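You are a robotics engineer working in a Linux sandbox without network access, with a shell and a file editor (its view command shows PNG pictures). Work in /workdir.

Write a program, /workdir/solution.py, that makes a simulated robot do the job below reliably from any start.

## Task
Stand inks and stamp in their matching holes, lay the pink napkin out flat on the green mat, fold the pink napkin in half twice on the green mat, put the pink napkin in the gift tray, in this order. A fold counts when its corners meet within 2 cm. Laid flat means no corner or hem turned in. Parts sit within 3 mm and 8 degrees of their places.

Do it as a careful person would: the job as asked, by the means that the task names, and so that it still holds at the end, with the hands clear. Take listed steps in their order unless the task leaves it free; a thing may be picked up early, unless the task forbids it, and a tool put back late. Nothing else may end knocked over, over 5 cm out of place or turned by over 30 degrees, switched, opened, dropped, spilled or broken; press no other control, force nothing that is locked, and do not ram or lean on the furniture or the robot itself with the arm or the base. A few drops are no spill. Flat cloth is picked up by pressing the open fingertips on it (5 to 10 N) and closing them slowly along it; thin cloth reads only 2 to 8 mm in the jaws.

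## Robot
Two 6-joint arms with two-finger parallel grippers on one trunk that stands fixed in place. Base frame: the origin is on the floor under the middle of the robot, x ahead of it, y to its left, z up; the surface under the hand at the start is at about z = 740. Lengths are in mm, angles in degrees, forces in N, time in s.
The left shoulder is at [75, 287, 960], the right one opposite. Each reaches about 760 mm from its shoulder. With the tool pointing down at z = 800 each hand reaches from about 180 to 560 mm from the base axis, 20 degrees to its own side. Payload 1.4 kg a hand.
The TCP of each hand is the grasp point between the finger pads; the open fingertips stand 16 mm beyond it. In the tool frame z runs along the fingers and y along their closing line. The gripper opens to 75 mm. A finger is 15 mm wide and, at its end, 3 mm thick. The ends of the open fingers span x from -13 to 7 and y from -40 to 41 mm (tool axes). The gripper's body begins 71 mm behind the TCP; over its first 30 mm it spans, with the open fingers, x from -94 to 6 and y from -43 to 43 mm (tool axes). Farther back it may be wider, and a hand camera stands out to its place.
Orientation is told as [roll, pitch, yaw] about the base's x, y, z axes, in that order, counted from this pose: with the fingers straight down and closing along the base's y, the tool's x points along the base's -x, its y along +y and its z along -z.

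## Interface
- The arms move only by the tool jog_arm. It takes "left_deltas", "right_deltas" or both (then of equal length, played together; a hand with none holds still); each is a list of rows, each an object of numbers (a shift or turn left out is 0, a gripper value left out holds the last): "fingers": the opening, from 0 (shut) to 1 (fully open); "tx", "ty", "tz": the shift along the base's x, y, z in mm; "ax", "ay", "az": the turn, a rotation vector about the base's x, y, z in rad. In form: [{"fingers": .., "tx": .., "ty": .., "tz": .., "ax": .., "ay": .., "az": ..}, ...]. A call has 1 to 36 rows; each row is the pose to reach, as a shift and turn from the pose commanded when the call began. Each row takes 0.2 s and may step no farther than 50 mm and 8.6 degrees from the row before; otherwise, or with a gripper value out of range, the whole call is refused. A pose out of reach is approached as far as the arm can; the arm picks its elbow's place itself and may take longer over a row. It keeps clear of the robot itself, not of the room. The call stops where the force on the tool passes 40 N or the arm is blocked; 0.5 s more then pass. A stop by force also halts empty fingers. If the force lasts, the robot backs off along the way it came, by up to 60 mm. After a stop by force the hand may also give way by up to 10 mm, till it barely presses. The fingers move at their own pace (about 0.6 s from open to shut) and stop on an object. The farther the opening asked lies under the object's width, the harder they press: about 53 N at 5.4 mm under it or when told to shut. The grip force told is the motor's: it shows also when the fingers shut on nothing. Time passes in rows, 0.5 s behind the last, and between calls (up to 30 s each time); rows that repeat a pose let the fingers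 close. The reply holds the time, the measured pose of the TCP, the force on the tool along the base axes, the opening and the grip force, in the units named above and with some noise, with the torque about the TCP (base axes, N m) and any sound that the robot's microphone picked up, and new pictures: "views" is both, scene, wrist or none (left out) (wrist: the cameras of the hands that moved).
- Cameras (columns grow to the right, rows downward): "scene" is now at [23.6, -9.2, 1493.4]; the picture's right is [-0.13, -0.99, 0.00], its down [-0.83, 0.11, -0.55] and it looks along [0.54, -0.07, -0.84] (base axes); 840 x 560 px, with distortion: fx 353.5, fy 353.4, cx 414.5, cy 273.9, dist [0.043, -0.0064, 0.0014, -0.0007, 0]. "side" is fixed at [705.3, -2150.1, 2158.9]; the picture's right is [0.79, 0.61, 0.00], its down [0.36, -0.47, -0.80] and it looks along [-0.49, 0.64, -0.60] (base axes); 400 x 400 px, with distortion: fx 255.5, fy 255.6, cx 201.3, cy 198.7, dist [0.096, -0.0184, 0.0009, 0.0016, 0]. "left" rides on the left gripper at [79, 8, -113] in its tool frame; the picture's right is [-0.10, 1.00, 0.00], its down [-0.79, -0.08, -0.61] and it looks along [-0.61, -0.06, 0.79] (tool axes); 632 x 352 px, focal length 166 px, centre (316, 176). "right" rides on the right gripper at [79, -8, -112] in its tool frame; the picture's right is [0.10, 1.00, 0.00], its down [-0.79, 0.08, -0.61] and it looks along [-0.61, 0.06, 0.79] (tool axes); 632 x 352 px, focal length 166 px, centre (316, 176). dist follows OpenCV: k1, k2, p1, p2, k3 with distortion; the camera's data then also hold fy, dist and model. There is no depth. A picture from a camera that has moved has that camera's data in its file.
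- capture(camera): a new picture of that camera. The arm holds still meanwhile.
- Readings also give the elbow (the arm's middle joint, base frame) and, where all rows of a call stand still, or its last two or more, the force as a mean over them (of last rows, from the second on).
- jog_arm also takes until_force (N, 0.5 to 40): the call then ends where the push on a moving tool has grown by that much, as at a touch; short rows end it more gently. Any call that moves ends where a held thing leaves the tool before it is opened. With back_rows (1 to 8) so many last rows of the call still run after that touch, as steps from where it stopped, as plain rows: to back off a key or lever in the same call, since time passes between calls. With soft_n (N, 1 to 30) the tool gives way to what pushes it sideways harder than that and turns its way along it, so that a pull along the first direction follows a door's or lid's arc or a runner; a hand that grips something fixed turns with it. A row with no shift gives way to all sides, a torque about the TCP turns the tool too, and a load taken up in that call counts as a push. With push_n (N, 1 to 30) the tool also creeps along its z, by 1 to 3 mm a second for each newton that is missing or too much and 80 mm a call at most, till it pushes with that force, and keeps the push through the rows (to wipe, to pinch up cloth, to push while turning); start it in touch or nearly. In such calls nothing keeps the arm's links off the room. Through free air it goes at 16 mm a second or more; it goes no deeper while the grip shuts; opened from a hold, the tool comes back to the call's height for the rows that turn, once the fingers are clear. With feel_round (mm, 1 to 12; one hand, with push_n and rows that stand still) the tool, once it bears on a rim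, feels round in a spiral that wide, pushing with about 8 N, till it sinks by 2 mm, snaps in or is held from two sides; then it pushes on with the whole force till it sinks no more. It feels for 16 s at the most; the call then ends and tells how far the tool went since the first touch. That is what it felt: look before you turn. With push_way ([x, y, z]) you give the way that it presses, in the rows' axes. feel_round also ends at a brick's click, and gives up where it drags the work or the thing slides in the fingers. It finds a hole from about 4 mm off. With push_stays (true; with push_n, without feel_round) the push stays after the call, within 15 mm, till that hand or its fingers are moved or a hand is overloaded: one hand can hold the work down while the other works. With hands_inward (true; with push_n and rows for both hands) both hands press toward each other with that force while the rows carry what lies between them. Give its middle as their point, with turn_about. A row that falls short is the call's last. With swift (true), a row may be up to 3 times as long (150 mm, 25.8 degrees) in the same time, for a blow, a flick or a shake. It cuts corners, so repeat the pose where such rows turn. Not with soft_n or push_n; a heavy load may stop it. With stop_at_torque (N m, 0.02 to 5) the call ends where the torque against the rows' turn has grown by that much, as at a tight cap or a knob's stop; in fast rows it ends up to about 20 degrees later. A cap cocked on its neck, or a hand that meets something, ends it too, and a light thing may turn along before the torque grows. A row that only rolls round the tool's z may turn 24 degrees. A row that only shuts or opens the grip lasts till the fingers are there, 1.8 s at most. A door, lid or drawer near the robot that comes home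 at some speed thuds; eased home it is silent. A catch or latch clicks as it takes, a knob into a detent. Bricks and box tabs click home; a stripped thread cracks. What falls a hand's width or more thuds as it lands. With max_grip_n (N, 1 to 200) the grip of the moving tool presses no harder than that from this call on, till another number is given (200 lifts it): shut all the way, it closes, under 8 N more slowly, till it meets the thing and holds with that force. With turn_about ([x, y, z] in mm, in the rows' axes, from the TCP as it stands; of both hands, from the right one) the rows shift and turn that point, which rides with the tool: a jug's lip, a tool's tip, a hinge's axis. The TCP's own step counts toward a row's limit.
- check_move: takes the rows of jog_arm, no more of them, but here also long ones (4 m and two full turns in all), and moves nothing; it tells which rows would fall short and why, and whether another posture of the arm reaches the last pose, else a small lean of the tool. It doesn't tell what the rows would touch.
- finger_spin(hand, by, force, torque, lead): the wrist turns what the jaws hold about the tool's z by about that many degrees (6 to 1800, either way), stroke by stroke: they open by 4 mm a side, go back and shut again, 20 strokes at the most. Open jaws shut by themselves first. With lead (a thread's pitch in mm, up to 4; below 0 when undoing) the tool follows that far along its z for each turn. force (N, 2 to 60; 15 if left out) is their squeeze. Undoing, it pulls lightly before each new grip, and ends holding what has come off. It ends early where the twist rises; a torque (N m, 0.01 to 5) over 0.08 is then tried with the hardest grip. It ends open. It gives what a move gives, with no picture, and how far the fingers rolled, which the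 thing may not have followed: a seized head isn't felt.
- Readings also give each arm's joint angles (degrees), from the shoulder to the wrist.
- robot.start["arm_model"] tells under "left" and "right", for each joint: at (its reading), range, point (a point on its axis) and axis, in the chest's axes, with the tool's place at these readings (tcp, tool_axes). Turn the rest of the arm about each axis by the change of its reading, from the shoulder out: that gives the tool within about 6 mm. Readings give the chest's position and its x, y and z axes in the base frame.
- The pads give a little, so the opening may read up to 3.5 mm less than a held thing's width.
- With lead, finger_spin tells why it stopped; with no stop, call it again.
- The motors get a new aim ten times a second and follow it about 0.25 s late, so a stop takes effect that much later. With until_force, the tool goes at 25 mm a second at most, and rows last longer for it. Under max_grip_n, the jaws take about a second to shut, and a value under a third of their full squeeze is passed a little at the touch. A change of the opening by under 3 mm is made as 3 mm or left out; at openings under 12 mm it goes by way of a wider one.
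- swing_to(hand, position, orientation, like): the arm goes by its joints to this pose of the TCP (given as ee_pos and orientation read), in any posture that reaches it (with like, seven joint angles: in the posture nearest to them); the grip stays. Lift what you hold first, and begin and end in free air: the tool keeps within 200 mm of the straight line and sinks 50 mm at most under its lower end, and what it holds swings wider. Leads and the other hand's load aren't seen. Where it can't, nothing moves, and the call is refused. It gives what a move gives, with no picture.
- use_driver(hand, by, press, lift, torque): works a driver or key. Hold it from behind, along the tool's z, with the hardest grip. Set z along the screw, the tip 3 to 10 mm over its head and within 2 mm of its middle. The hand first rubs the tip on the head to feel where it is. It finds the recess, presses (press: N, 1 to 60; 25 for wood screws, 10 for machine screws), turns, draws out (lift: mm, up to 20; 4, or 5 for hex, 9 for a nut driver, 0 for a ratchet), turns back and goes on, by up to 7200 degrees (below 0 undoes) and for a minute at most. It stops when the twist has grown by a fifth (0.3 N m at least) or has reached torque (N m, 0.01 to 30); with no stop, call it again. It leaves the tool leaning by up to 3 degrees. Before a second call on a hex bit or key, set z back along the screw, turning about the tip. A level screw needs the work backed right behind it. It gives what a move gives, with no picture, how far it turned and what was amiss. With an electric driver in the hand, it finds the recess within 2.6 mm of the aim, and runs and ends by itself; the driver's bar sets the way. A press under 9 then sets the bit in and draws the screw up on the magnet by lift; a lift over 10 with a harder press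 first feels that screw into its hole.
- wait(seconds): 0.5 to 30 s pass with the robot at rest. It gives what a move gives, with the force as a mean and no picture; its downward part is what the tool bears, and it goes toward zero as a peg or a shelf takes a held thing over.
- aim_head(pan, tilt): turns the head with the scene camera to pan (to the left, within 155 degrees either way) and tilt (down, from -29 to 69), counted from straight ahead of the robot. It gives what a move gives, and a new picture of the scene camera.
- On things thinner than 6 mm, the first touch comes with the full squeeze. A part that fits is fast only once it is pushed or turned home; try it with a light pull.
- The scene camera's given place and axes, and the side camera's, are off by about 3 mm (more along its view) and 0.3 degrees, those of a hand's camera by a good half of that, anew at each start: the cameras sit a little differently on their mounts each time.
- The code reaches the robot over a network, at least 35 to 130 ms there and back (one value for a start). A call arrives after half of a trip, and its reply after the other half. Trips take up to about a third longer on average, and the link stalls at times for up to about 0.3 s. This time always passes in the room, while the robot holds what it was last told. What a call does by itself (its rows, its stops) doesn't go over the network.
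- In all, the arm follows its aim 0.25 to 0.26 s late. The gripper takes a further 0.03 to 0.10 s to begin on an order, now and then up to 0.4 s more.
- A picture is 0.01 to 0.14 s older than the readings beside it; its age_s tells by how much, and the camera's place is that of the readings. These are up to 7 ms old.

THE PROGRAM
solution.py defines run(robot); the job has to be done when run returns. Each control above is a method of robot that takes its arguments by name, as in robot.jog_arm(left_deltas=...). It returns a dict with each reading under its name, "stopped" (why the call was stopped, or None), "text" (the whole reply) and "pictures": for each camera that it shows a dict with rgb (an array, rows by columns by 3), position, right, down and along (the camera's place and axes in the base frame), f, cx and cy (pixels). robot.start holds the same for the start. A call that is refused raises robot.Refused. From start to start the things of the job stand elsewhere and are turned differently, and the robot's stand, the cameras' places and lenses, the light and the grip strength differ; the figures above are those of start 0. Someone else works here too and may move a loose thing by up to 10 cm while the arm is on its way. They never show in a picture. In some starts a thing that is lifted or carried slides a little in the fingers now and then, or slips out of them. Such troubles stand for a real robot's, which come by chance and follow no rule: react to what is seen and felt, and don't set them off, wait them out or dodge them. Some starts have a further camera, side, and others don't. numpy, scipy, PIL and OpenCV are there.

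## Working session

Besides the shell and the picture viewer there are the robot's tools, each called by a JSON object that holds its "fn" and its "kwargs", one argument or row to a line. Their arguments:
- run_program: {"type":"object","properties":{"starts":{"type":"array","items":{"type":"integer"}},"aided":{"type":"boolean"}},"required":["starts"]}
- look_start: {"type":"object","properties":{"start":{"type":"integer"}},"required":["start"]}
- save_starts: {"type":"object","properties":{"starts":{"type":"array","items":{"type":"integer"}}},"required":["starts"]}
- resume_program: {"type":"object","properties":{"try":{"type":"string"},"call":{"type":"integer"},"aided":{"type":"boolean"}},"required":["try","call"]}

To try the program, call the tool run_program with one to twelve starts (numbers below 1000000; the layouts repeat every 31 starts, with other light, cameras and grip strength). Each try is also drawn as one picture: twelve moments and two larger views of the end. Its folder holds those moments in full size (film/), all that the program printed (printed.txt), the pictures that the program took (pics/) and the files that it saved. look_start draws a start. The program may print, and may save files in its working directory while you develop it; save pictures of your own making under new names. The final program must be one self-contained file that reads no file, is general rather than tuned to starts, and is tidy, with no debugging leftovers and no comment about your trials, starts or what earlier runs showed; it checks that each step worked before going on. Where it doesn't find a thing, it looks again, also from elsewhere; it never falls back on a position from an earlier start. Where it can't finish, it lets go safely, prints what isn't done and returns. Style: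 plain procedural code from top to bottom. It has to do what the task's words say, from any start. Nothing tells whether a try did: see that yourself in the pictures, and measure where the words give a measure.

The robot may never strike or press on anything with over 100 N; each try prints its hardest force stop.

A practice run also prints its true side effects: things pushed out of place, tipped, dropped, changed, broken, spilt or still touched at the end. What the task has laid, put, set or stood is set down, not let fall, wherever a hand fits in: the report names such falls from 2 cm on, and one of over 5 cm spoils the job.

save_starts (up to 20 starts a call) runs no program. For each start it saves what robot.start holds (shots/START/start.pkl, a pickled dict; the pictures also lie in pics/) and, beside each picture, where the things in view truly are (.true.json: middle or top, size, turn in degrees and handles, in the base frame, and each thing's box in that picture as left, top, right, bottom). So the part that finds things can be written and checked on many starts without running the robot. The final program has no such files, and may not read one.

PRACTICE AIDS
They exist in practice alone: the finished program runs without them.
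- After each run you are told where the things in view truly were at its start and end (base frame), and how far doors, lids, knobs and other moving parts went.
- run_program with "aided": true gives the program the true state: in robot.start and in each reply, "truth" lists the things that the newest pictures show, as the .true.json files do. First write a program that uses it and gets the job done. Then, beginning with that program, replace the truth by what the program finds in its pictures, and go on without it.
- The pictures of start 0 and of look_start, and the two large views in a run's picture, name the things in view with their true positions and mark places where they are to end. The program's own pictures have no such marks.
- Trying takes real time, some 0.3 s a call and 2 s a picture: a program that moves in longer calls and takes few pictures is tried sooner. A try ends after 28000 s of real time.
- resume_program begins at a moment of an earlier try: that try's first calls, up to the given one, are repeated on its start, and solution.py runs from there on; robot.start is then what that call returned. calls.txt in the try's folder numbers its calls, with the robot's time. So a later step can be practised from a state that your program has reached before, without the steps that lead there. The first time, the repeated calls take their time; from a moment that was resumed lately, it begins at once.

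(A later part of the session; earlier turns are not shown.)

View /workdir/pics/m0.png

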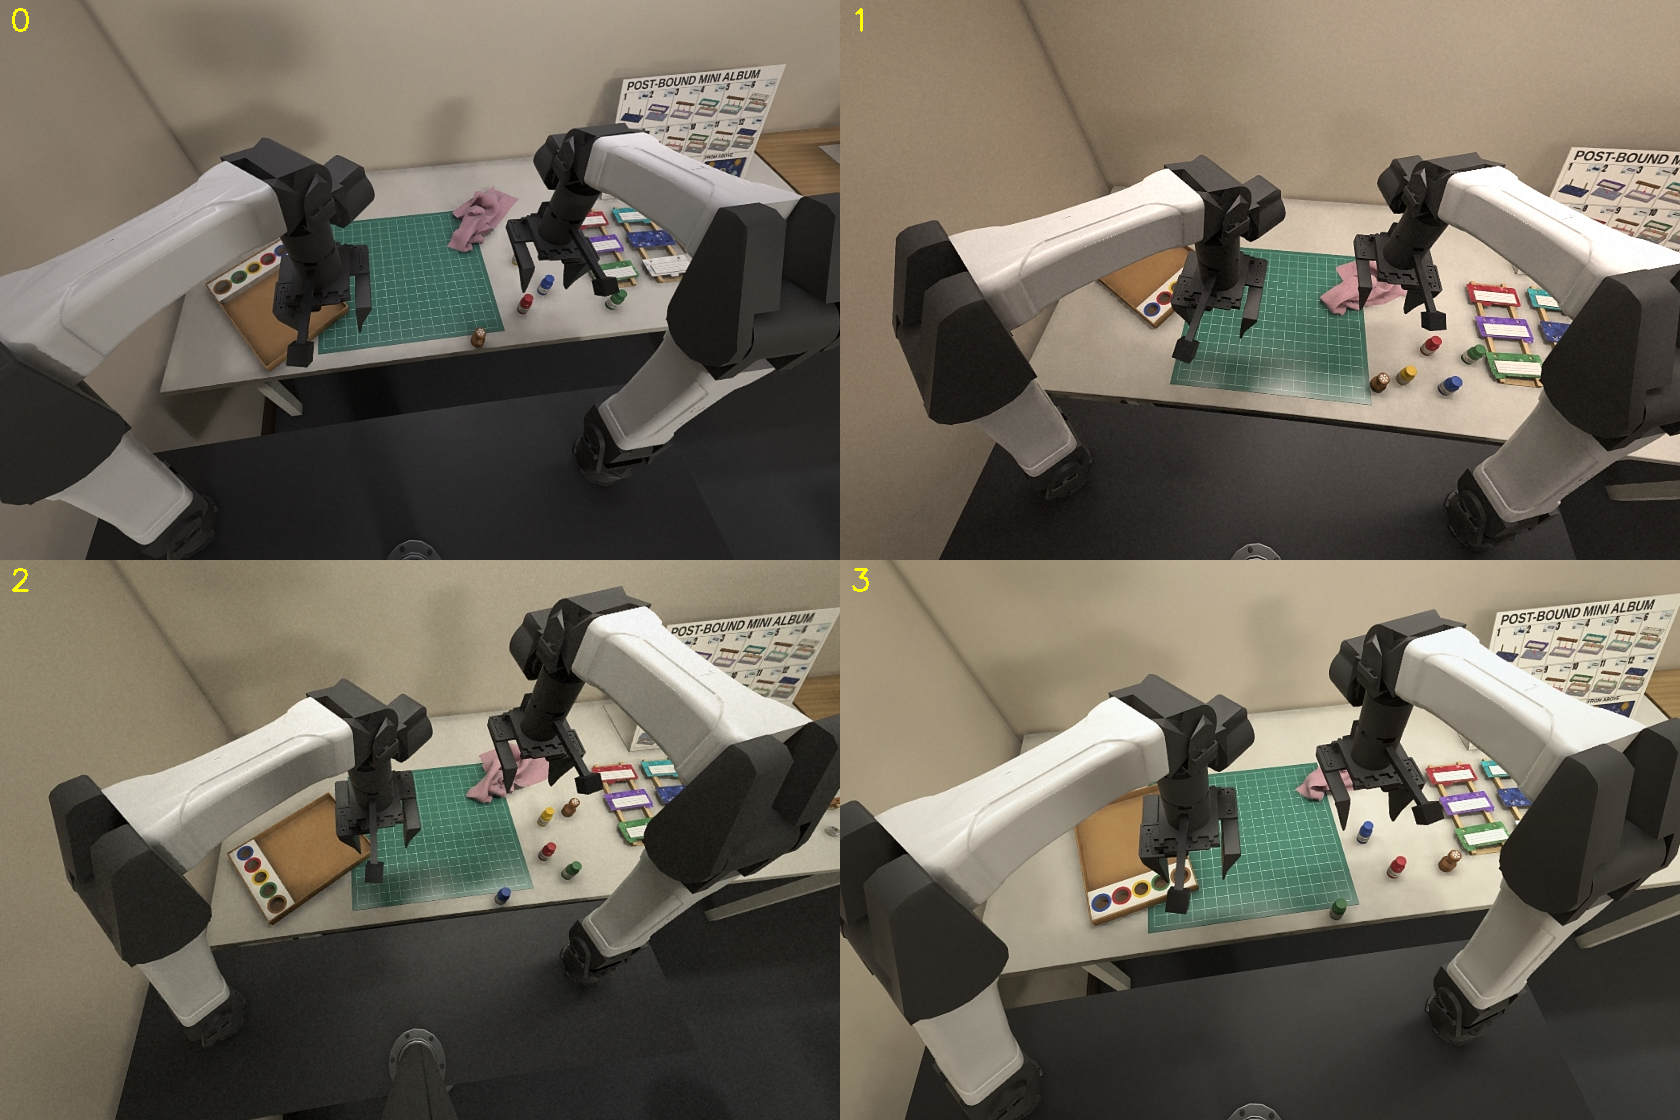

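View /workdir/pics/m1.png

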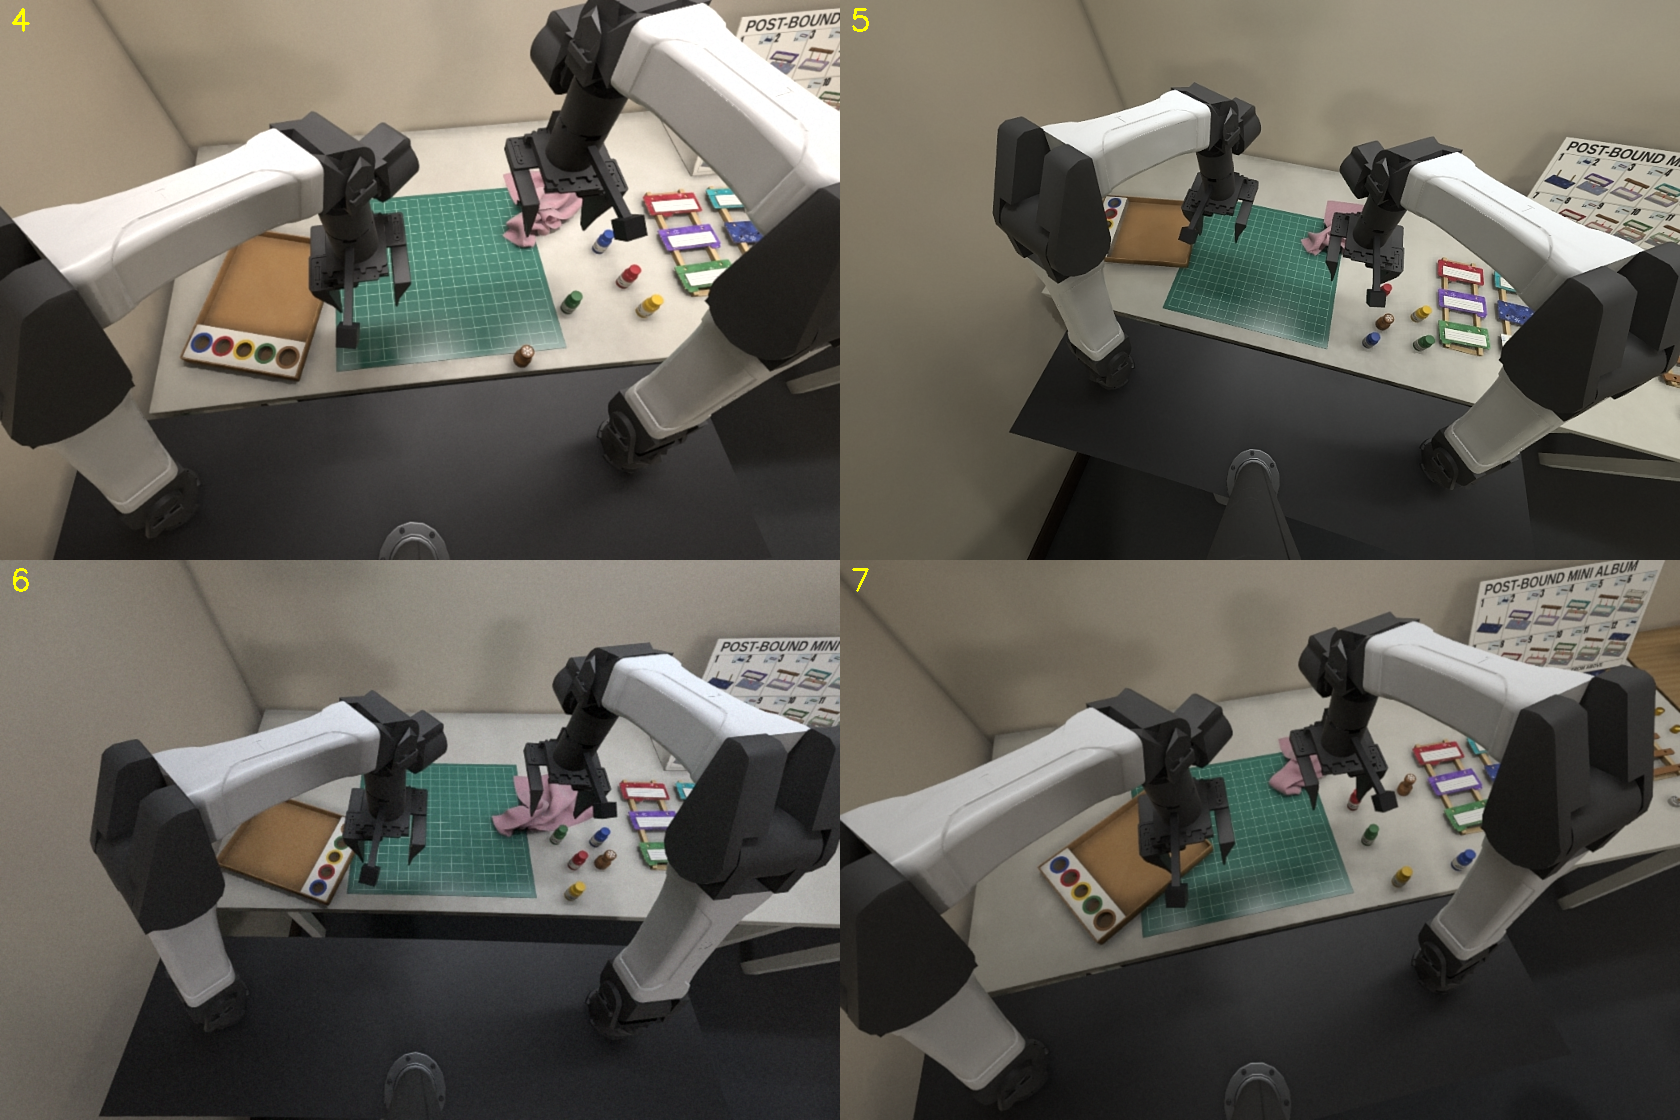

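```bash
cd /workdir; python3 -c "
import importlib.metadata as m
print(sorted((d.metadata['Name'],d.version) for d in m.distributions()))"
```

```text
[('PyOpenGL', '3.1.10'), ('absl-py', '2.2.2'), ('etils', '1.12.0'), ('fsspec', '2024.12.0'), ('glfw', '2.10.0'), ('importlib_resources', '6.4.4'), ('mujoco', '3.10.0'), ('numpy', '2.3.5'), ('opencv-python-headless', '4.12.0.88'), ('pillow', '12.3.0'), ('scipy', '1.16.1'), ('typing_extensions', '4.15.0'), ('zipp', '3.21.0')]
```

```bash
cd /workdir; mkdir -p dev; cat > solution.py <<'E'
import numpy as np, time, pickle
from scipy.spatial.transform import Rotation as Rot
R0=np.diag([-1.,1,-1])
def run(robot):
    s=robot.start
    print(s.keys())
    def go(side,d,rv=(0,0,0),f=None,views='none',hold=0,**k):
        d=np.array(d,float);rv=np.array(rv,float)
        n=int(max(1,np.ceil(np.linalg.norm(d)/30),np.ceil(np.degrees(np.linalg.norm(rv))/7)))
        rows=[]
        for i in list(range(1,n+1))+[n]*hold:
            a=i/n
            r=dict(tx=d[0]*a,ty=d[1]*a,tz=d[2]*a,ax=rv[0]*a,ay=rv[1]*a,az=rv[2]*a)
            if f is not None:r['fingers']=f
            rows.append(r)
        t=time.time()
        r=robot.jog_arm(**{side+'_deltas':rows},views=views,**k)
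        print('---',side,d,rv,n,'real',time.time()-t);print(r['text'])
        return r
    L=np.array(s['left_ee_pos']);Rr=np.array(s['right_ee_pos'])
    r=go('left',np.array([250,450,950])-L)
    print({k:(v if k not in('pictures','text') else None) for k,v in r.items()})
    r=go('right',np.array([200,-520,980])-Rr,views='scene')
    r=go('left',[170,-210,-90],views='wrist')
    r=go('left',[0,0,-30],f=0.45,views='wrist')
    r=go('left',[0,0,60],f=0.,views='wrist')
    r=go('right',[120,150,-100],views='wrist')
    r=go('right',[-10,20,-40],views='wrist')
    r=go('right',[0,0,60])
    r=go('right',[240,0,0],(0,-0.5,0),views='both')
    print(robot.check_move(right_deltas=[dict(tx=100),dict(tx=200),dict(tx=300)])['text'])
    print(robot.check_move(right_deltas=[dict(tx=100),dict(tx=200),dict(tx=300)]))
    r=robot.aim_head(pan=0,tilt=56)
    print(r['text'])
    r=robot.capture(camera='scene');print(r['text'],r.keys())
E
```

```text
(no output)
```

{"fn": "run_program", "kwargs": {
  "starts": [2],
  "aided": true
}}

```text
start 2: the program ran to its end; ended at 19 s after 13 calls; force stops 1, the hardest at 40 N; side effects: none; picture: runs/002_start2/film.png
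truly, at the start (base frame, mm): gift tray middle [388.0, 220.0, 754.0], turned -149.0 degrees; blue ink bottle middle [219.0, -226.0, 769.0], turned 35.0 degrees; red ink bottle middle [311.0, -356.0, 769.0], turned 108.0 degrees; yellow ink bottle middle [404.0, -383.0, 769.0], turned -34.0 degrees; green ink bottle middle [259.0, -396.0, 769.0], turned 0.0 degrees; snowflake stamp middle [424.0, -454.0, 767.0], turned 18.0 degrees; pink napkin middle [561.0, -326.0, 756.0], its own corners [[530.0, -233.0, 744.0], [513.0, -313.0, 741.0], [552.0, -492.0, 741.0], [644.0, -270.0, 741.0]], 32% lying open; green mat top [425.0, -100.0, 742.0], turned -90.0 degrees; gift tray top [405.0, 194.0, 746.0], turned -149.0 degrees
truly, at the end (base frame, mm): gift tray middle [388.0, 220.0, 754.0], turned -149.0 degrees; blue ink bottle middle [219.0, -226.0, 769.0], turned 35.0 degrees; red ink bottle middle [311.0, -356.0, 769.0], turned 108.0 degrees; yellow ink bottle middle [404.0, -383.0, 769.0], turned -34.0 degrees; green ink bottle middle [259.0, -396.0, 769.0], turned 0.0 degrees; snowflake stamp middle [424.0, -454.0, 767.0], turned 18.0 degrees; pink napkin middle [561.0, -326.0, 756.0], its own corners [[530.0, -233.0, 744.0], [513.0, -313.0, 741.0], [552.0, -492.0, 741.0], [644.0, -270.0, 741.0]], 32% lying open; green mat top [425.0, -100.0, 742.0], turned -90.0 degrees; gift tray top [405.0, 194.0, 746.0], turned -149.0 degrees; red album page middle [519.0, -615.0, 755.0], turned -91.0 degrees; purple album page middle [433.0, -615.0, 755.0], turned -88.0 degrees; ribbed drying rest middle [435.0, -615.0, 746.0], turned -90.0 degrees; green album page middle [347.0, -615.0, 755.0], turned -87.0 degrees; teal album page middle [519.0, -753.0, 755.0], turned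 -93.0 degrees; album front cover middle [436.0, -753.0, 756.0], turned -92.0 degrees; ribbed drying rest middle [435.0, -753.0, 746.0], turned -90.0 degrees
424.0, -454.0, 767.0], 'size': [30.0, 30.0, 54.0], 'yaw': 18.0, 'tilt': 0, 'foot_top_z': [740.0, 794.0]}, {'name': 'pink napkin', 'centre': [561.0, -326.0, 756.0], 'corners': [[645.0, -450.0, 741.0], [644.0, -270.0, 741.0], [476.0, -243.0, 754.0], [552.0, -492.0, 741.0]], 'top_z': 792.0, 'own_corners': [[530.0, -233.0, 744.0], [513.0, -313.0, 741.0], [552.0, -492.0, 741.0], [644.0, -270.0, 741.0]], 'lies_open': 0.32}, {'name': 'green mat', 'top': [425.0, -100.0, 742.0], 'size': [420.0, 380.0], 'yaw': -90.0}, {'name': 'gift tray', 'top': [405.0, 194.0, 746.0], 'size': [202.0, 210.0], 'yaw': -149.0}, {'name': 'red album page', 'centre': [519.0, -615.0, 755.0], 'size': [110.0, 57.0, 6.0], 'yaw': -91.0, 'tilt': 0, 'foot_top_z': [752.0, 758.0]}, {'name': 'purple album page', 'centre': [433.0, -615.0, 755.0], 'size': [110.0, 57.0, 6.0], 'yaw': -88.0, 'tilt': 0, 'foot_top_z': [752.0, 758.0]}, {'name': 'ribbed drying rest', 'centre': [435.0, -615.0, 746.0], 'size': [82.0, 250.0, 12.0], 'yaw': -90.0, 'tilt': 0, 'foot_top_z': [740.0, 752.0]}, {'name': 'green album page', 'centre': [347.0, -615.0, 755.0], 'size': [110.0, 57.0, 6.0], 'yaw': -87.0, 'tilt': 0, 'foot_top_z': [752.0, 758.0]}, {'name': 'teal album page', 'centre': [519.0, -753.0, 755.0], 'size': [110.0, 57.0, 6.0], 'yaw': -93.0, 'tilt': 0, 'foot_top_z': [752.0, 758.0]}, {'name': 'album front cover', 'centre': [436.0, -753.0, 756.0], 'size': [110.0, 50.0, 7.0], 'yaw': -92.0, 'tilt': 0, 'foot_top_z': [752.0, 759.0]}, {'name': 'ribbed drying rest', 'centre': [435.0, -753.0, 746.0], 'size': [82.0, 250.0, 12.0], 'yaw': -90.0, 'tilt': 0, 'foot_top_z': [740.0, 752.0]}], 'pictures':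 {}}
t: 19.2
left_ee_pos: [408.0, 179.9, 893.5]
left_orientation: [-5.1, 2.2, -5.2]
left_force: [0.5, 1.2, -2.9]
left_ft_torque: [0.0, -0.09, -0.11]
left_width: 0.0
left_grasp_force: 40.7
left_joint angles: [15.4, 34.1, 0.0, 80.5, 66.7, 84.6, 10.2]
left_elbow: [222.0, 254.9, 1178.9]
right_ee_pos: [540.5, -355.0, 905.1]
right_orientation: [-0.3, -27.7, 0.3]
right_force: [-11.0, -0.1, -1.8]
right_ft_torque: [-0.1, 0.12, 0.0]
right_width: 75.0
right_grasp_force: 0.0
right_joint angles: [-7.0, 32.8, 0.0, 81.0, 38.7, 86.9, -6.5]
right_elbow: [222.1, -319.9, 1182.0]
chest position: [0.1, -0.0, 960.1]
chest axes: [[1.0, 0.0, 0.0], [0.0, 1.0, 0.0], [0.0, 0.0, 1.0]]
head pan, tilt: [-0.1, 56.1]
hardest press of base, trunk or arm so far: 38 N
stops so far: 1, the hardest at 40 N
taken dict_keys(['stopped', 'text', 'taken', 'truth', 'pictures'])
```

```bash
cd /workdir; ls -R runs | head -60; cut -c1-400 runs/002_start2/printed.txt | grep -v -E "chest|elbow|torque|head" | head -150; cat runs/002_start2/calls.txt | cut -c1-200
```

```text
runs:
002_start2

runs/002_start2:
calls.txt
film
film.png
pics
printed.txt
solution.py

runs/002_start2/film:
00_0s.png
01_7s.png
02_7s.png
03_14s.png
04_14s.png
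05_18s.png
06_18s.png
07_19s.png
08_19s.png
09_19s.png
10_19s.png
11_19s.png

runs/002_start2/pics:
000_left.json
000_left.png
000_right.json
000_right.png
000_scene.json
000_scene.png
000_side.json
000_side.png
002_scene.json
002_scene.png
003_left.json
003_left.png
004_left.json
004_left.png
005_left.json
005_left.png
006_right.json
006_right.png
008_right.json
008_right.png
010_right.json
010_right.png
010_scene.json
010_scene.png
013_scene.json
013_scene.png
014_scene.json
014_scene.png
--- left [-21.5 426.4 -34.1] [0. 0. 0.] 15 real 1.9097175598144531
t: 3.9
left_ee_pos: [241.1, 380.6, 967.3]
left_orientation: [-6.3, 0.7, -6.1]
left_force: [-0.3, -5.2, 0.3]
left_width: 74.8
left_grasp_force: 0.1
left_joint angles: [-22.3, -4.3, 0.0, 112.0, 75.9, 84.8, -28.5]
right_ee_pos: [337.5, -246.4, 1020.2]
right_orientation: [0.7, 0.0, 0.2]
right_force: [-0.1, 0.3, 0.5]
right_width: 75.0
right_grasp_force: 0.1
right_joint angles: [9.1, 12.4, 0.0, 81.6, 85.9, 89.3, 8.9]
left joints allow a turn about the tool's z of: [90.0, -160.0]
the left forearm leant on something, up to 39 N
hardest press of base, trunk or arm so far: 38 N
stops so far: 1, the hardest at 40 N
stopped in row 15 (left hand): the force on the tool passed its limit at 40 N (the readings are from after the stop); the commanded pose is now the measured one
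--- right [-137.4 -273.5  -40.2] [0. 0. 0.] 11 real 2.448713779449463
t: 6.7
left_ee_pos: [241.5, 380.0, 967.2]
left_orientation: [-6.3, 0.7, -6.0]
left_force: [-1.3, -4.6, 0.9]
left_width: 74.8
left_grasp_force: 0.0
left_joint angles: [-22.2, -4.3, 0.0, 112.0, 75.9, 84.8, -28.3]
right_ee_pos: [194.8, -510.9, 978.2]
right_orientation: [1.6, 1.3, -1.3]
right_force: [-3.2, 5.9, -3.9]
right_width: 75.0
right_grasp_force: 0.0
right_joint angles: [-49.9, 3.0, 0.0, 102.2, 76.8, 89.9, -48.6]
right joints allow a turn about the tool's z of: [180.0, -60.0]
the left forearm leant on something, up to 6 N
hardest press of base, trunk or arm so far: 38 N
stops so far: 1, the hardest at 40 N
--- left [ 170. -210.  -90.] [0. 0. 0.] 10 real 1.630098581314087
t: 9.3
left_ee_pos: [405.0, 182.0, 875.6]
left_orientation: [-5.3, 1.2, -5.7]
left_force: [-8.8, 2.2, -1.2]
left_width: 75.0
left_grasp_force: 0.0
left_joint angles: [15.2, 33.3, 0.0, 85.7, 61.3, 84.6, 9.5]
right_ee_pos: [195.8, -512.8, 978.4]
right_orientation: [1.4, 1.0, 0.0]
right_force: [-2.3, 5.5, -3.3]
right_width: 75.0
right_grasp_force: 0.1
right_joint angles: [-49.9, 3.0, 0.0, 102.1, 76.6, 89.9, -49.9]
left joints allow a turn about the tool's z of: [130.0, -110.0]
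hardest press of base, trunk or arm so far: 38 N
stops so far: 1, the hardest at 40 N
--- left [  0.   0. -30.] [0. 0. 0.] 1 real 0.9525196552276611
t: 10.6
left_ee_pos: [414.9, 178.9, 852.4]
left_orientation: [-5.5, 0.0, -5.2]
left_force: [1.6, 0.4, 2.0]
left_width: 33.4
left_grasp_force: 0.0
left_joint angles: [15.3, 35.9, 0.0, 86.9, 56.3, 84.6, 10.1]
right_ee_pos: [195.8, -513.0, 978.4]
right_orientation: [1.4, 1.0, 0.0]
right_force: [-1.3, 4.6, -2.2]
right_width: 75.0
right_grasp_force: 0.0
right_joint angles: [-49.9, 3.0, 0.0, 102.1, 76.6, 89.9, -49.9]
left joints allow a turn about the tool's z of: [130.0, -110.0]
hardest press of base, trunk or arm so far: 38 N
stops so far: 1, the hardest at 40 N
--- left [ 0.  0. 60.] [0. 0. 0.] 2 real 0.8025553226470947
t: 11.6
left_ee_pos: [412.9, 179.1, 889.8]
left_orientation: [-5.3, 1.2, -5.2]
left_force: [-0.4, 0.9, -2.8]
left_width: 0.0
left_grasp_force: 40.4
left_joint angles: [15.3, 34.4, 0.0, 80.7, 65.2, 84.6, 10.2]
right_ee_pos: [195.9, -513.1, 978.5]
right_orientation: [1.4, 1.0, 0.0]
right_force: [-2.4, 5.1, -3.9]
right_width: 75.0
right_grasp_force: 0.1
right_joint angles: [-50.0, 3.0, 0.0, 102.1, 76.6, 89.9, -49.9]
left joints allow a turn about the tool's z of: [130.0, -110.0]
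hardest press of base, trunk or arm so far: 38 N
stops so far: 1, the hardest at 40 N
--- right [ 120.  150. -100.] [0. 0. 0.] 8 real 1.472318410873413
t: 13.8
left_ee_pos: [407.6, 180.4, 892.6]
left_orientation: [-5.1, 2.3, -5.2]
left_force: [0.3, 1.2, -3.2]
left_width: 0.0
left_grasp_force: 40.7
left_joint angles: [15.3, 34.2, 0.0, 80.6, 66.7, 84.6, 10.2]
right_ee_pos: [316.3, -372.2, 884.2]
right_orientation: [0.6, 0.5, 1.5]
right_force: [-2.5, 0.1, 1.5]
right_width: 75.0
right_grasp_force: 0.0
right_joint angles: [-13.6, 12.4, 0.0, 113.1, 55.1, 89.5, -15.0]
right joints allow a turn about the tool's z of: [140.0, -110.0]
hardest press of base, trunk or arm so far: 38 N
stops so far: 1, the hardest at 40 N
--- right [-10.  20. -40.] [0. 0. 0.] 2 real 1.1853749752044678
t: 14.8
left_ee_pos: [407.6, 180.3, 892.8]
left_orientation: [-5.1, 2.3, -5.2]
left_force: [0.1, 1.2, -3.3]
left_width: 0.0
left_grasp_force: 40.9
left_joint angles: [15.3, 34.2, 0.0, 80.5, 66.7, 84.6, 10.2]
right_ee_pos: [306.6, -351.4, 848.9]
right_orientation: [0.6, 0.6, 0.8]
right_force: [-0.5, -1.1, 2.3]
right_width: 75.0
right_grasp_force: 0.0
right_joint angles: [-10.2, 13.3, 0.0, 121.0, 46.4, 89.5, -10.9]
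right joints allow a turn about the tool's z of: [130.0, -110.0]
hardest press of base, trunk or arm so far: 38 N
stops so far: 1, the hardest at 40 N
--- right [ 0.  0. 60.] [0. 0. 0.] 2 real 0.5027811527252197
t: 15.7
left_ee_pos: [407.7, 180.2, 892.9]
left_orientation: [-5.1, 2.3, -5.2]
left_force: [-0.5, 0.2, -3.1]
left_width: 0.0
left_grasp_force: 41.1
left_joint angles: [15.3, 34.2, 0.0, 80.5, 66.7, 84.6, 10.2]
right_ee_pos: [312.8, -351.7, 893.4]
right_orientation: [0.3, -1.0, 0.4]
right_force: [-0.3, -2.0, -3.0]
right_width: 75.0
right_grasp_force: 0.1
right_joint angles: [-10.1, 8.8, 0.0, 114.9, 55.3, 89.5, -10.5]
right joints allow a turn about the tool's z of: [130.0, -110.0]
hardest press of base, trunk or arm so far: 38 N
stops so far: 1, the hardest at 40 N
--- right [240.   0.   0.] [ 0.  -0.5  0. ] 8 real 2.211435079574585
t: 17.9
left_ee_pos: [407.9, 180.0, 893.4]
left_orientation: [-5.1, 2.2, -5.2]
left_force: [0.0, 0.8, -3.2]
left_width: 0.0
left_grasp_force: 40.4
left_joint angles: [15.4, 34.1, 0.0, 80.5, 66.7, 84.6, 10.2]
right_ee_pos: [538.9, -355.1, 904.1]
right_orientation: [-0.3, -27.4, 0.3]
right_force: [-10.1, 0.3, -1.7]
1 3.9 s jog_arm
2 6.7 s jog_arm
3 9.3 s jog_arm
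4 10.6 s jog_arm
5 11.6 s jog_arm
6 13.8 s jog_arm
7 14.8 s jog_arm
8 15.7 s jog_arm
9 17.9 s jog_arm
10 18.0 s check_move
11 18.1 s check_move
12 19.2 s aim_head
13 19.3 s capture
```

View /workdir/runs/002_start2/film.png

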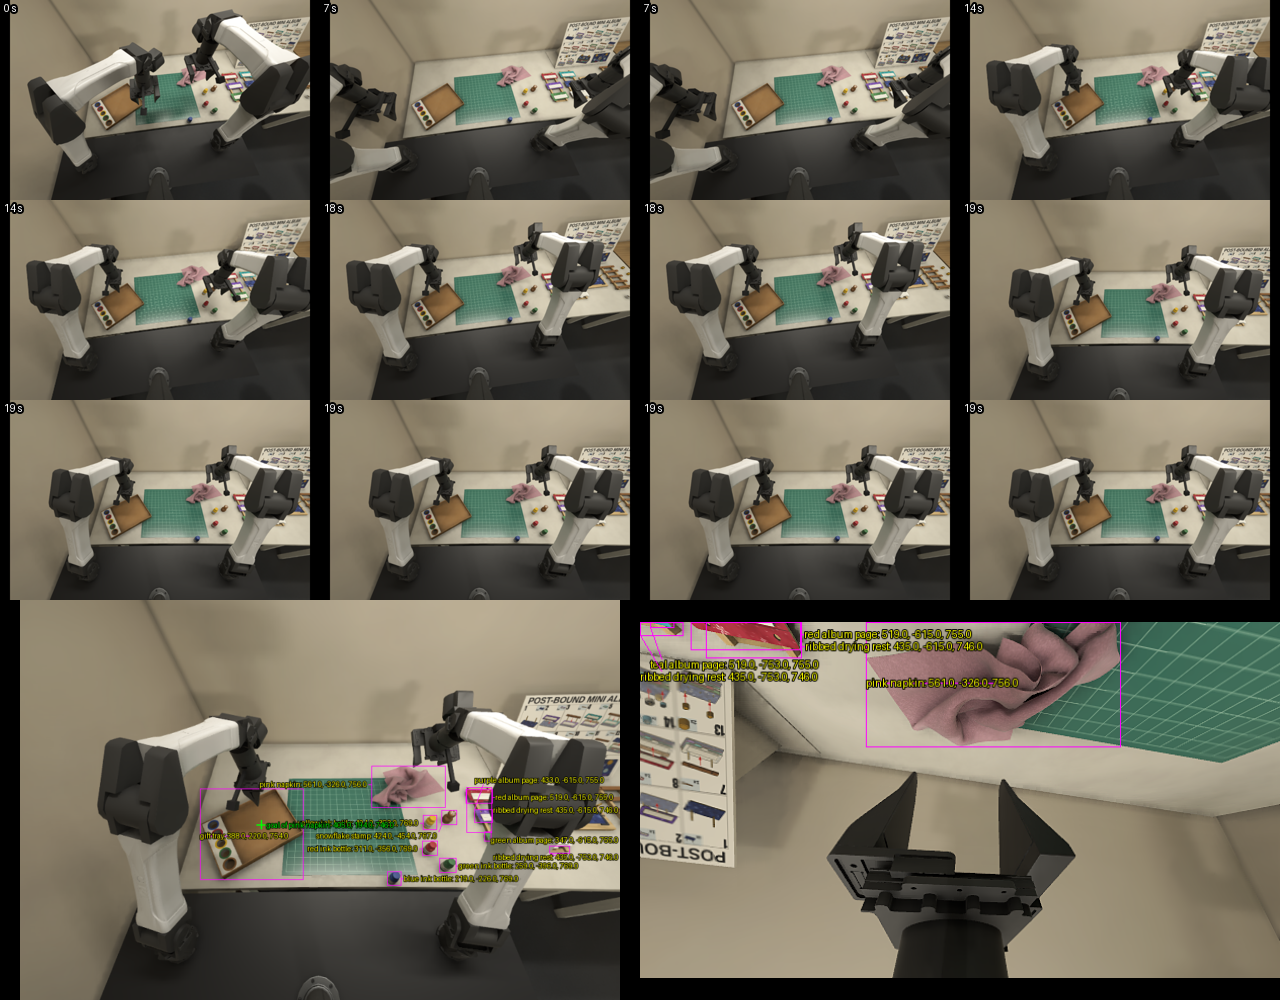

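```bash
cd /workdir; cat > mont.py <<'E'
import sys,cv2,numpy as np
# mont.py out cols scale files...
out,cols,sc=sys.argv[1],int(sys.argv[2]),float(sys.argv[3])
ims=[]
for f in sys.argv[4:]:
    crop=None
    if '@' in f:
        f,c=f.split('@');crop=list(map(int,c.split(',')))
    im=cv2.imread(f)
    if crop: im=im[crop[1]:crop[3],crop[0]:crop[2]]
    im=cv2.resize(im,None,fx=sc,fy=sc,interpolation=cv2.INTER_CUBIC if sc>1 else cv2.INTER_AREA)
    cv2.putText(im,f.split('/')[-1][:-4],(4,14),0,0.5,(0,255,255),1)
    ims.append(im)
H=max(i.shape[0] for i in ims);W=max(i.shape[1] for i in ims)
rows=(len(ims)+cols-1)//cols
M=np.zeros((rows*H,cols*W,3),np.uint8)
for k,i in enumerate(ims): M[k//cols*H:k//cols*H+i.shape[0],k%cols*W:k%cols*W+i.shape[1]]=i
cv2.imwrite(out,M)
E
P=runs/002_start2/pics; python3 mont.py pics/a.png 2 1.3 $P/003_left.png $P/004_left.png $P/005_left.png $P/006_right.png $P/008_right.png $P/010_right.png; python3 mont.py pics/b.png 1 3 $P/014_scene.png@200,190,700,420;  grep -A12 "right \[240" runs/002_start2/printed.txt | head -3; grep -B2 -A8 -i "short" runs/002_start2/printed.txt | cut -c1-600 | head -30; sed -n 22,24p runs/002_start2/printed.txt | cut -c1-1500
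```

```text
--- right [240.   0.   0.] [ 0.  -0.5  0. ] 8 real 2.211435079574585
t: 17.9
left_ee_pos: [407.9, 180.0, 893.4]
hardest press of base, trunk or arm so far: 38 N
stops so far: 1, the hardest at 40 N
right hand would fall short: row 1, 2, 3 (row 1: the arm can't take that pose from this posture; short by 9.0 mm and 0.0 degrees; no clear posture reaches the last pose from here)
{'stopped': None, 'text': "right hand would fall short: row 1, 2, 3 (row 1: the arm can't take that pose from this posture; short by 9.0 mm and 0.0 degrees; no clear posture reaches the last pose from here)", 'right hand would fall short': "row 1, 2, 3 (row 1: the arm can't take that pose from this posture; short by 9.0 mm and 0.0 degrees; no clear posture reaches the last pose from here)", 'truth': [{'name': 'gift tray', 'centre': [388.0, 220.0, 754.0], 'size': [210.0, 280.0, 26.0], 'yaw': -149.0, 'tilt': 1, 'foot_top_z': [740.0, 769.0]}, {'name': 'blue ink bottle', 'centre': [219.0, -226.0, 
t: 19.2
left_ee_pos: [408.0, 179.9, 893.5]
left_orientation: [-5.1, 2.2, -5.2]
left_force: [0.5, 1.2, -2.9]
left_ft_torque: [0.0, -0.09, -0.11]
left_width: 0.0
left_grasp_force: 40.7
left_joint angles: [15.4, 34.1, 0.0, 80.5, 66.7, 84.6, 10.2]
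chest position: [0.1, -0.0, 960.1]
chest axes: [[1.0, 0.0001, 0.0], [-0.0001, 1.0, 0.0001], [0.0, -0.0001, 1.0]]
head pan, tilt: [-6.9, 62.0]
```

View /workdir/pics/a.png

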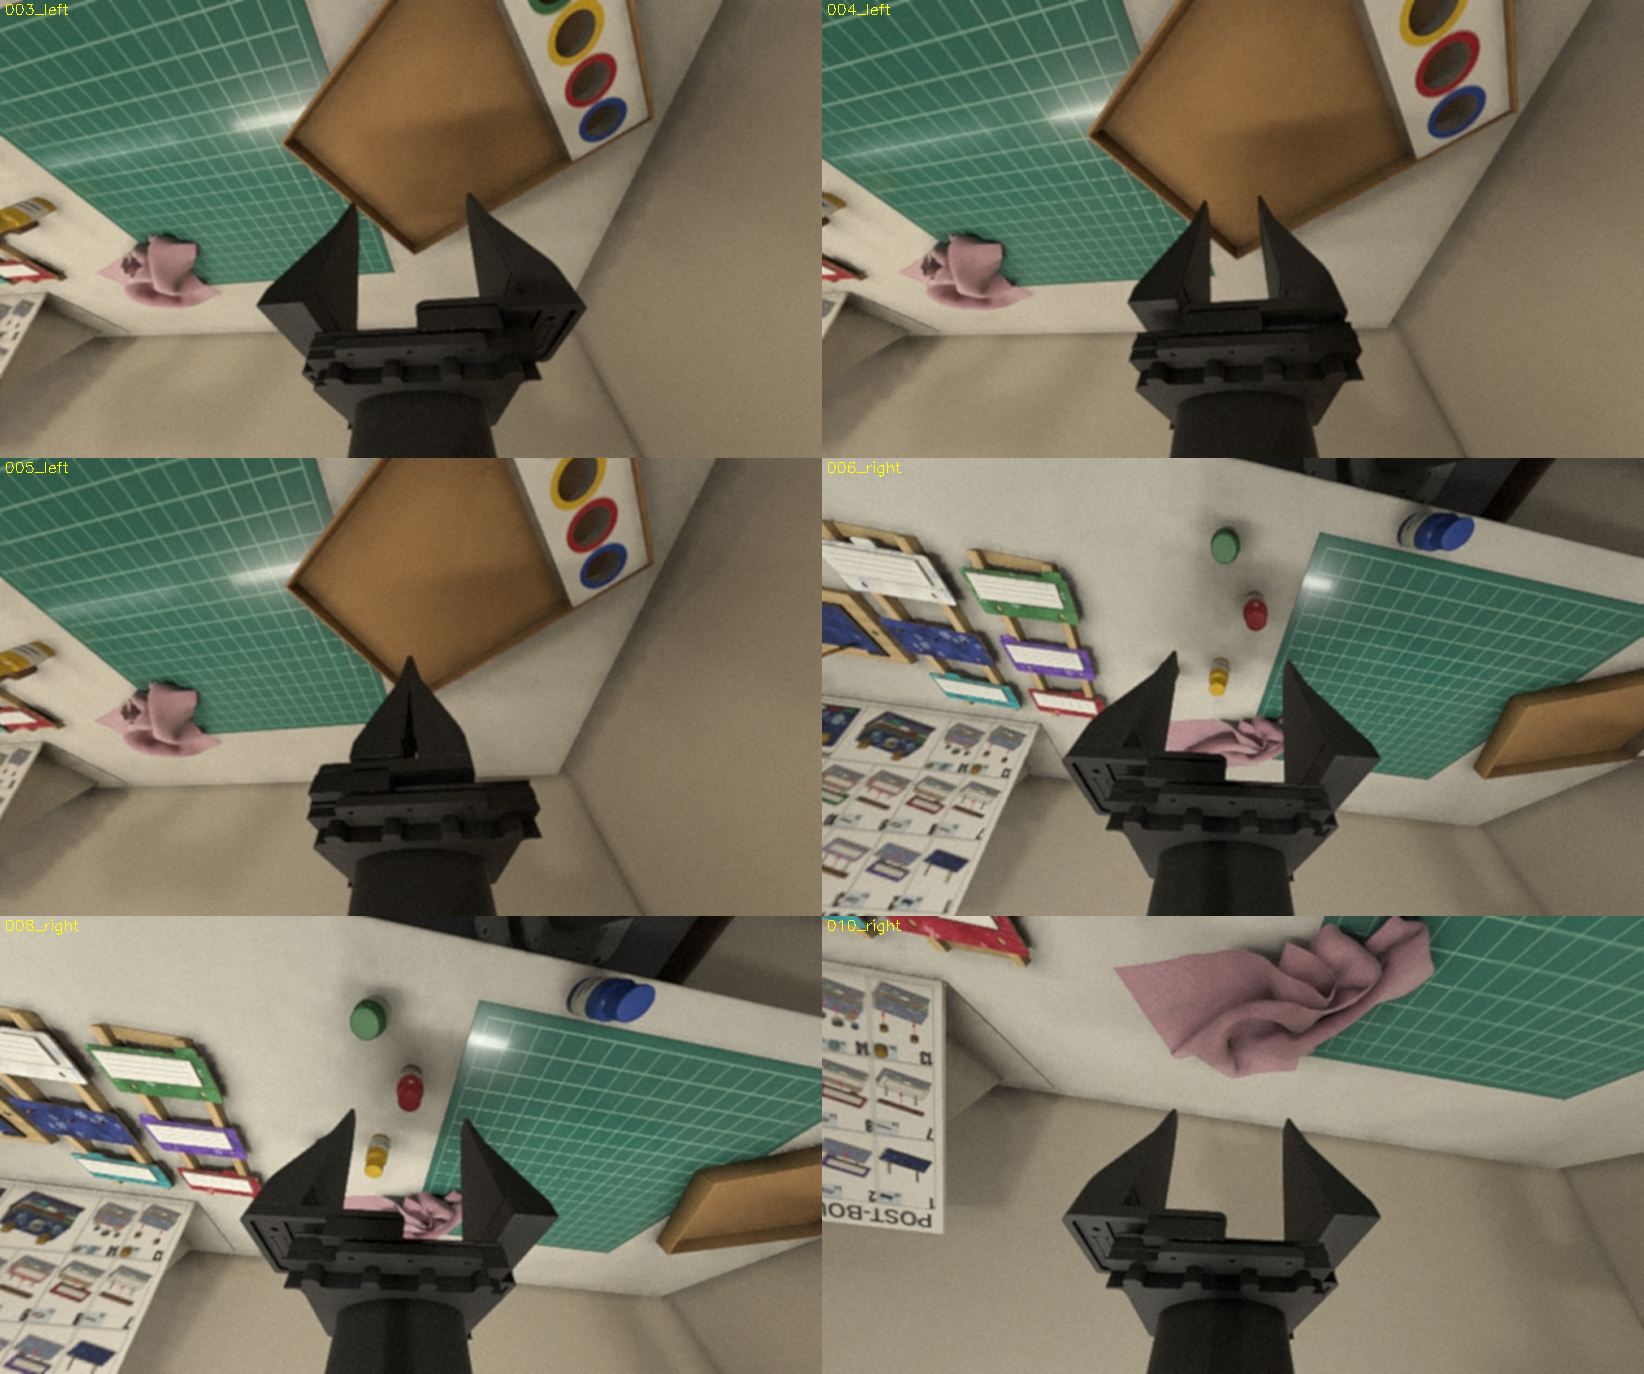

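View /workdir/pics/b.png

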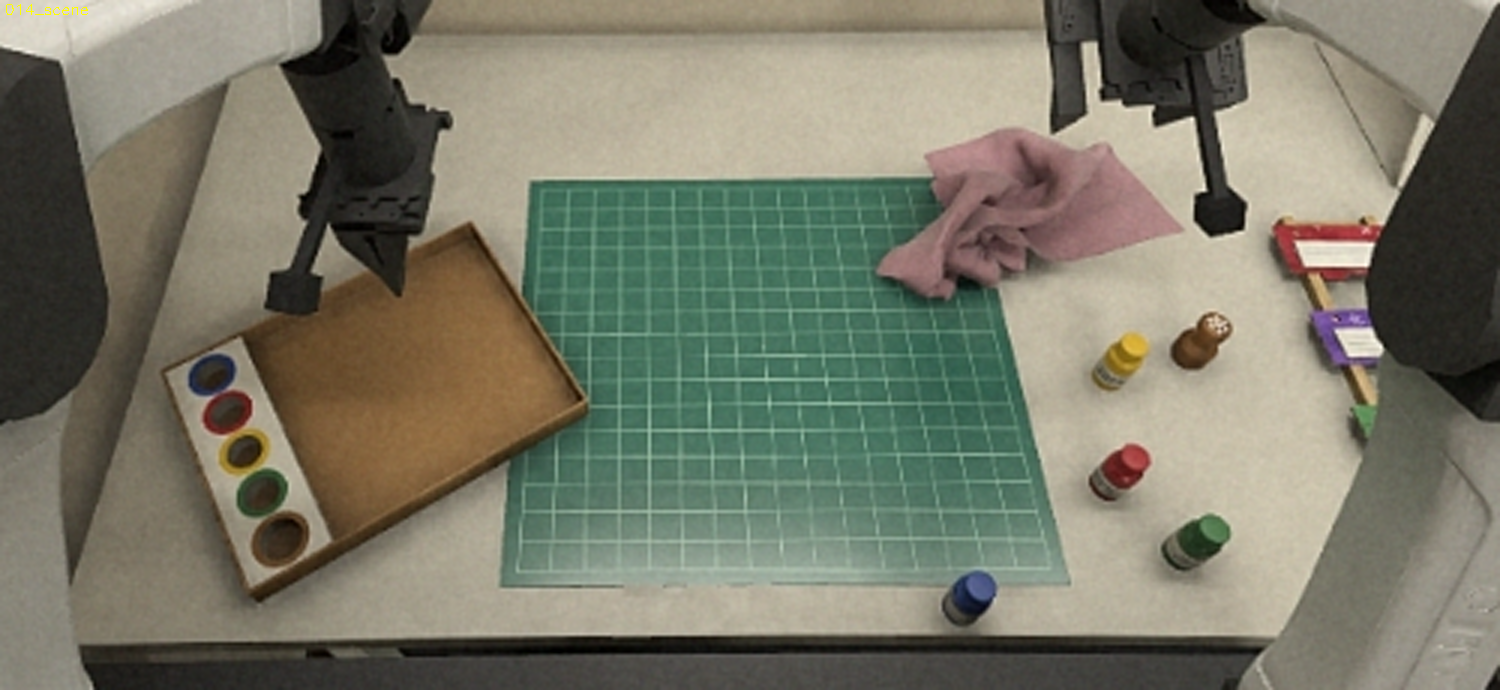

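```bash
cd /workdir; cat > dev/kin0.py <<'E'
import pickle,numpy as np
from scipy.spatial.transform import Rotation as Rot
np.set_printoptions(precision=3,suppress=True,linewidth=160)
J=[0,1,3,4,5,6]
def fk(m,q):
    R=np.eye(3);t=np.zeros(3);pts=[];axs=[]
    for j in J:
        a=np.array(m['axis'][j]);a=a/np.linalg.norm(a);p=np.array(m['point'][j])
        pts.append(R@p+t);axs.append(R@a)
        Rj=Rot.from_rotvec(a*np.radians(q[j]-m['at'][j])).as_matrix()
        t=R@(p-Rj@p)+t;R=R@Rj
    return R@np.array(m['tcp'])+t,R@np.array(m['tool_axes']).T,np.array(pts),np.array(axs)
for side in ['left','right']:
  for s in [0,5,18]:
    d=pickle.load(open(f'shots/{s}/start.pkl','rb'));m=d['arm_model'][side]
    p,R,pts,axs=fk(m,[0,0,0,90,90,90,0])
    print(side,s,p,R.ravel());
    if s==0: print(np.c_[pts,axs])
  m=pickle.load(open(f'shots/0/start.pkl','rb'))['arm_model'][side]
  for s in range(0,20,3):
    d=pickle.load(open(f'shots/{s}/start.pkl','rb'))
    p,R,_,_=fk(m,d[side+'_joint angles'])
    Rm=Rot.from_euler('xyz',d[side+'_orientation'],degrees=True).as_matrix()@np.diag([-1,1,-1])
    pic=d['pictures'][side]
    Rc=np.array([pic['right'],pic['down'],pic['along']]).T
    print(p+[0,0,960]-d[side+'_ee_pos'],Rot.from_matrix(R@Rm.T).as_rotvec(degrees=True),Rm.T@(pic['position']-d[side+'_ee_pos']),Rot.from_matrix(Rm.T@Rc).as_rotvec(degrees=True),pic['f'],d['pictures']['scene']['f'],d['pictures']['scene']['position'])
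E
python3 dev/kin0.py
```

```text
left 0 [281.019 299.964  83.659] [-1.  0.  0.  0.  1.  0. -0.  0. -1.]
[[ 60.    300.    -40.9     0.      0.     -1.   ]
 [ 80.032 299.951   0.      0.      1.      0.   ]
 [ 80.037 299.999 264.033   0.      1.     -0.   ]
 [324.992 300.01  324.021   0.      1.     -0.   ]
 [364.54  300.007 250.007   1.     -0.      0.   ]
 [324.975 300.027 214.718  -0.     -0.      1.   ]]
left 5 [281.053 300.01   83.654] [-1.  0. -0.  0.  1.  0. -0. -0. -1.]
left 18 [280.971 299.993  83.695] [-1. -0. -0. -0.  1. -0.  0. -0. -1.]
[ 0.522 -0.013  0.254] [-0.043 -0.045 -0.005] [  79.293    8.149 -113.329] [-28.437 -31.355  91.76 ] 165.9 353.5 [  23.6   -9.2 1493.4]
[ 0.068  0.095 -0.254] [ 0.066  0.015 -0.   ] [  79.752    7.324 -113.225] [-28.479 -31.174  91.79 ] 165.9 394.6 [  21.4   -9.4 1491. ]
[0.1   0.085 0.225] [-0.058 -0.025 -0.   ] [  78.359    7.942 -113.645] [-28.509 -31.465  91.715] 165.9 350.6 [  19.8    1.7 1488.8]
[0.102 0.021 0.325] [ 0.045 -0.028  0.093] [  78.693    7.012 -113.393] [-28.429 -31.238  91.833] 165.9 388.2 [  19.1   -4.1 1488.1]
[-0.154  0.246 -0.357] [ 0.099  0.091 -0.003] [  78.167    7.442 -113.061] [-28.487 -31.299  91.907] 165.9 368.5 [  19.9    7.9 1489.3]
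[-0.053 -0.308 -0.173] [ 0.052  0.065 -0.004] [  78.33     7.118 -113.055] [-28.45  -31.467  91.803] 165.9 410.5 [  19.7    9.4 1489.2]
[-0.294  0.319 -0.227] [0.063 0.112 0.001] [  79.348    7.181 -113.172] [-28.35  -31.399  91.834] 165.9 349.1 [  11.   -21.2 1484.1]
right 0 [ 280.962 -299.969   83.673] [-1.  0. -0.  0.  1. -0.  0. -0. -1.]
[[  60.    -300.     -40.9      0.       0.       1.   ]
 [  80.02  -299.987    0.       0.       1.       0.   ]
 [  79.959 -299.955  263.997    0.       1.      -0.   ]
 [ 325.001 -299.98   323.984    0.       1.      -0.   ]
 [ 364.498 -300.032  249.963   -1.       0.       0.   ]
 [ 324.961 -300.005  214.681   -0.      -0.      -1.   ]]
right 5 [ 281.035 -299.992   83.704] [-1. -0. -0. -0.  1. -0.  0. -0. -1.]
right 18 [ 280.997 -300.015   83.708] [-1.  0.  0.  0.  1.  0. -0.  0. -1.]
[-0.053 -0.032  0.018] [-0.004  0.032 -0.105] [  78.751   -8.226 -111.509] [-30.591 -27.754  81.091] 165.9 353.5 [  23.6   -9.2 1493.4]
[-0.257 -0.027 -0.103] [-0.029  0.11  -0.003] [  78.467   -8.297 -111.907] [-30.553 -27.588  81.105] 165.9 394.6 [  21.4   -9.4 1491. ]
[0.223 0.417 0.018] [ 0.004 -0.091 -0.004] [  79.287   -7.01  -111.556] [-30.627 -27.841  81.029] 165.9 350.6 [  19.8    1.7 1488.8]
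[ 0.095  0.13  -0.052] [ 0.003 -0.032 -0.003] [  78.602   -7.187 -111.638] [-30.505 -27.664  81.217] 165.9 388.2 [  19.1   -4.1 1488.1]
[-0.135  0.332  0.303] [0.038 0.    0.095] [  78.894   -7.18  -111.902] [-30.622 -27.663  81.153] 165.9 368.5 [  19.9    7.9 1489.3]
[ 0.087  0.064 -0.163] [ 0.024  0.015 -0.004] [  78.876   -6.949 -111.593] [-30.524 -27.839  81.105] 165.9 410.5 [  19.7    9.4 1489.2]
[ 0.05   0.29  -0.007] [ 0.082 -0.025 -0.007] [  78.623   -7.66  -111.804] [-30.571 -27.795  81.147] 165.9 349.1 [  11.   -21.2 1484.1]
```

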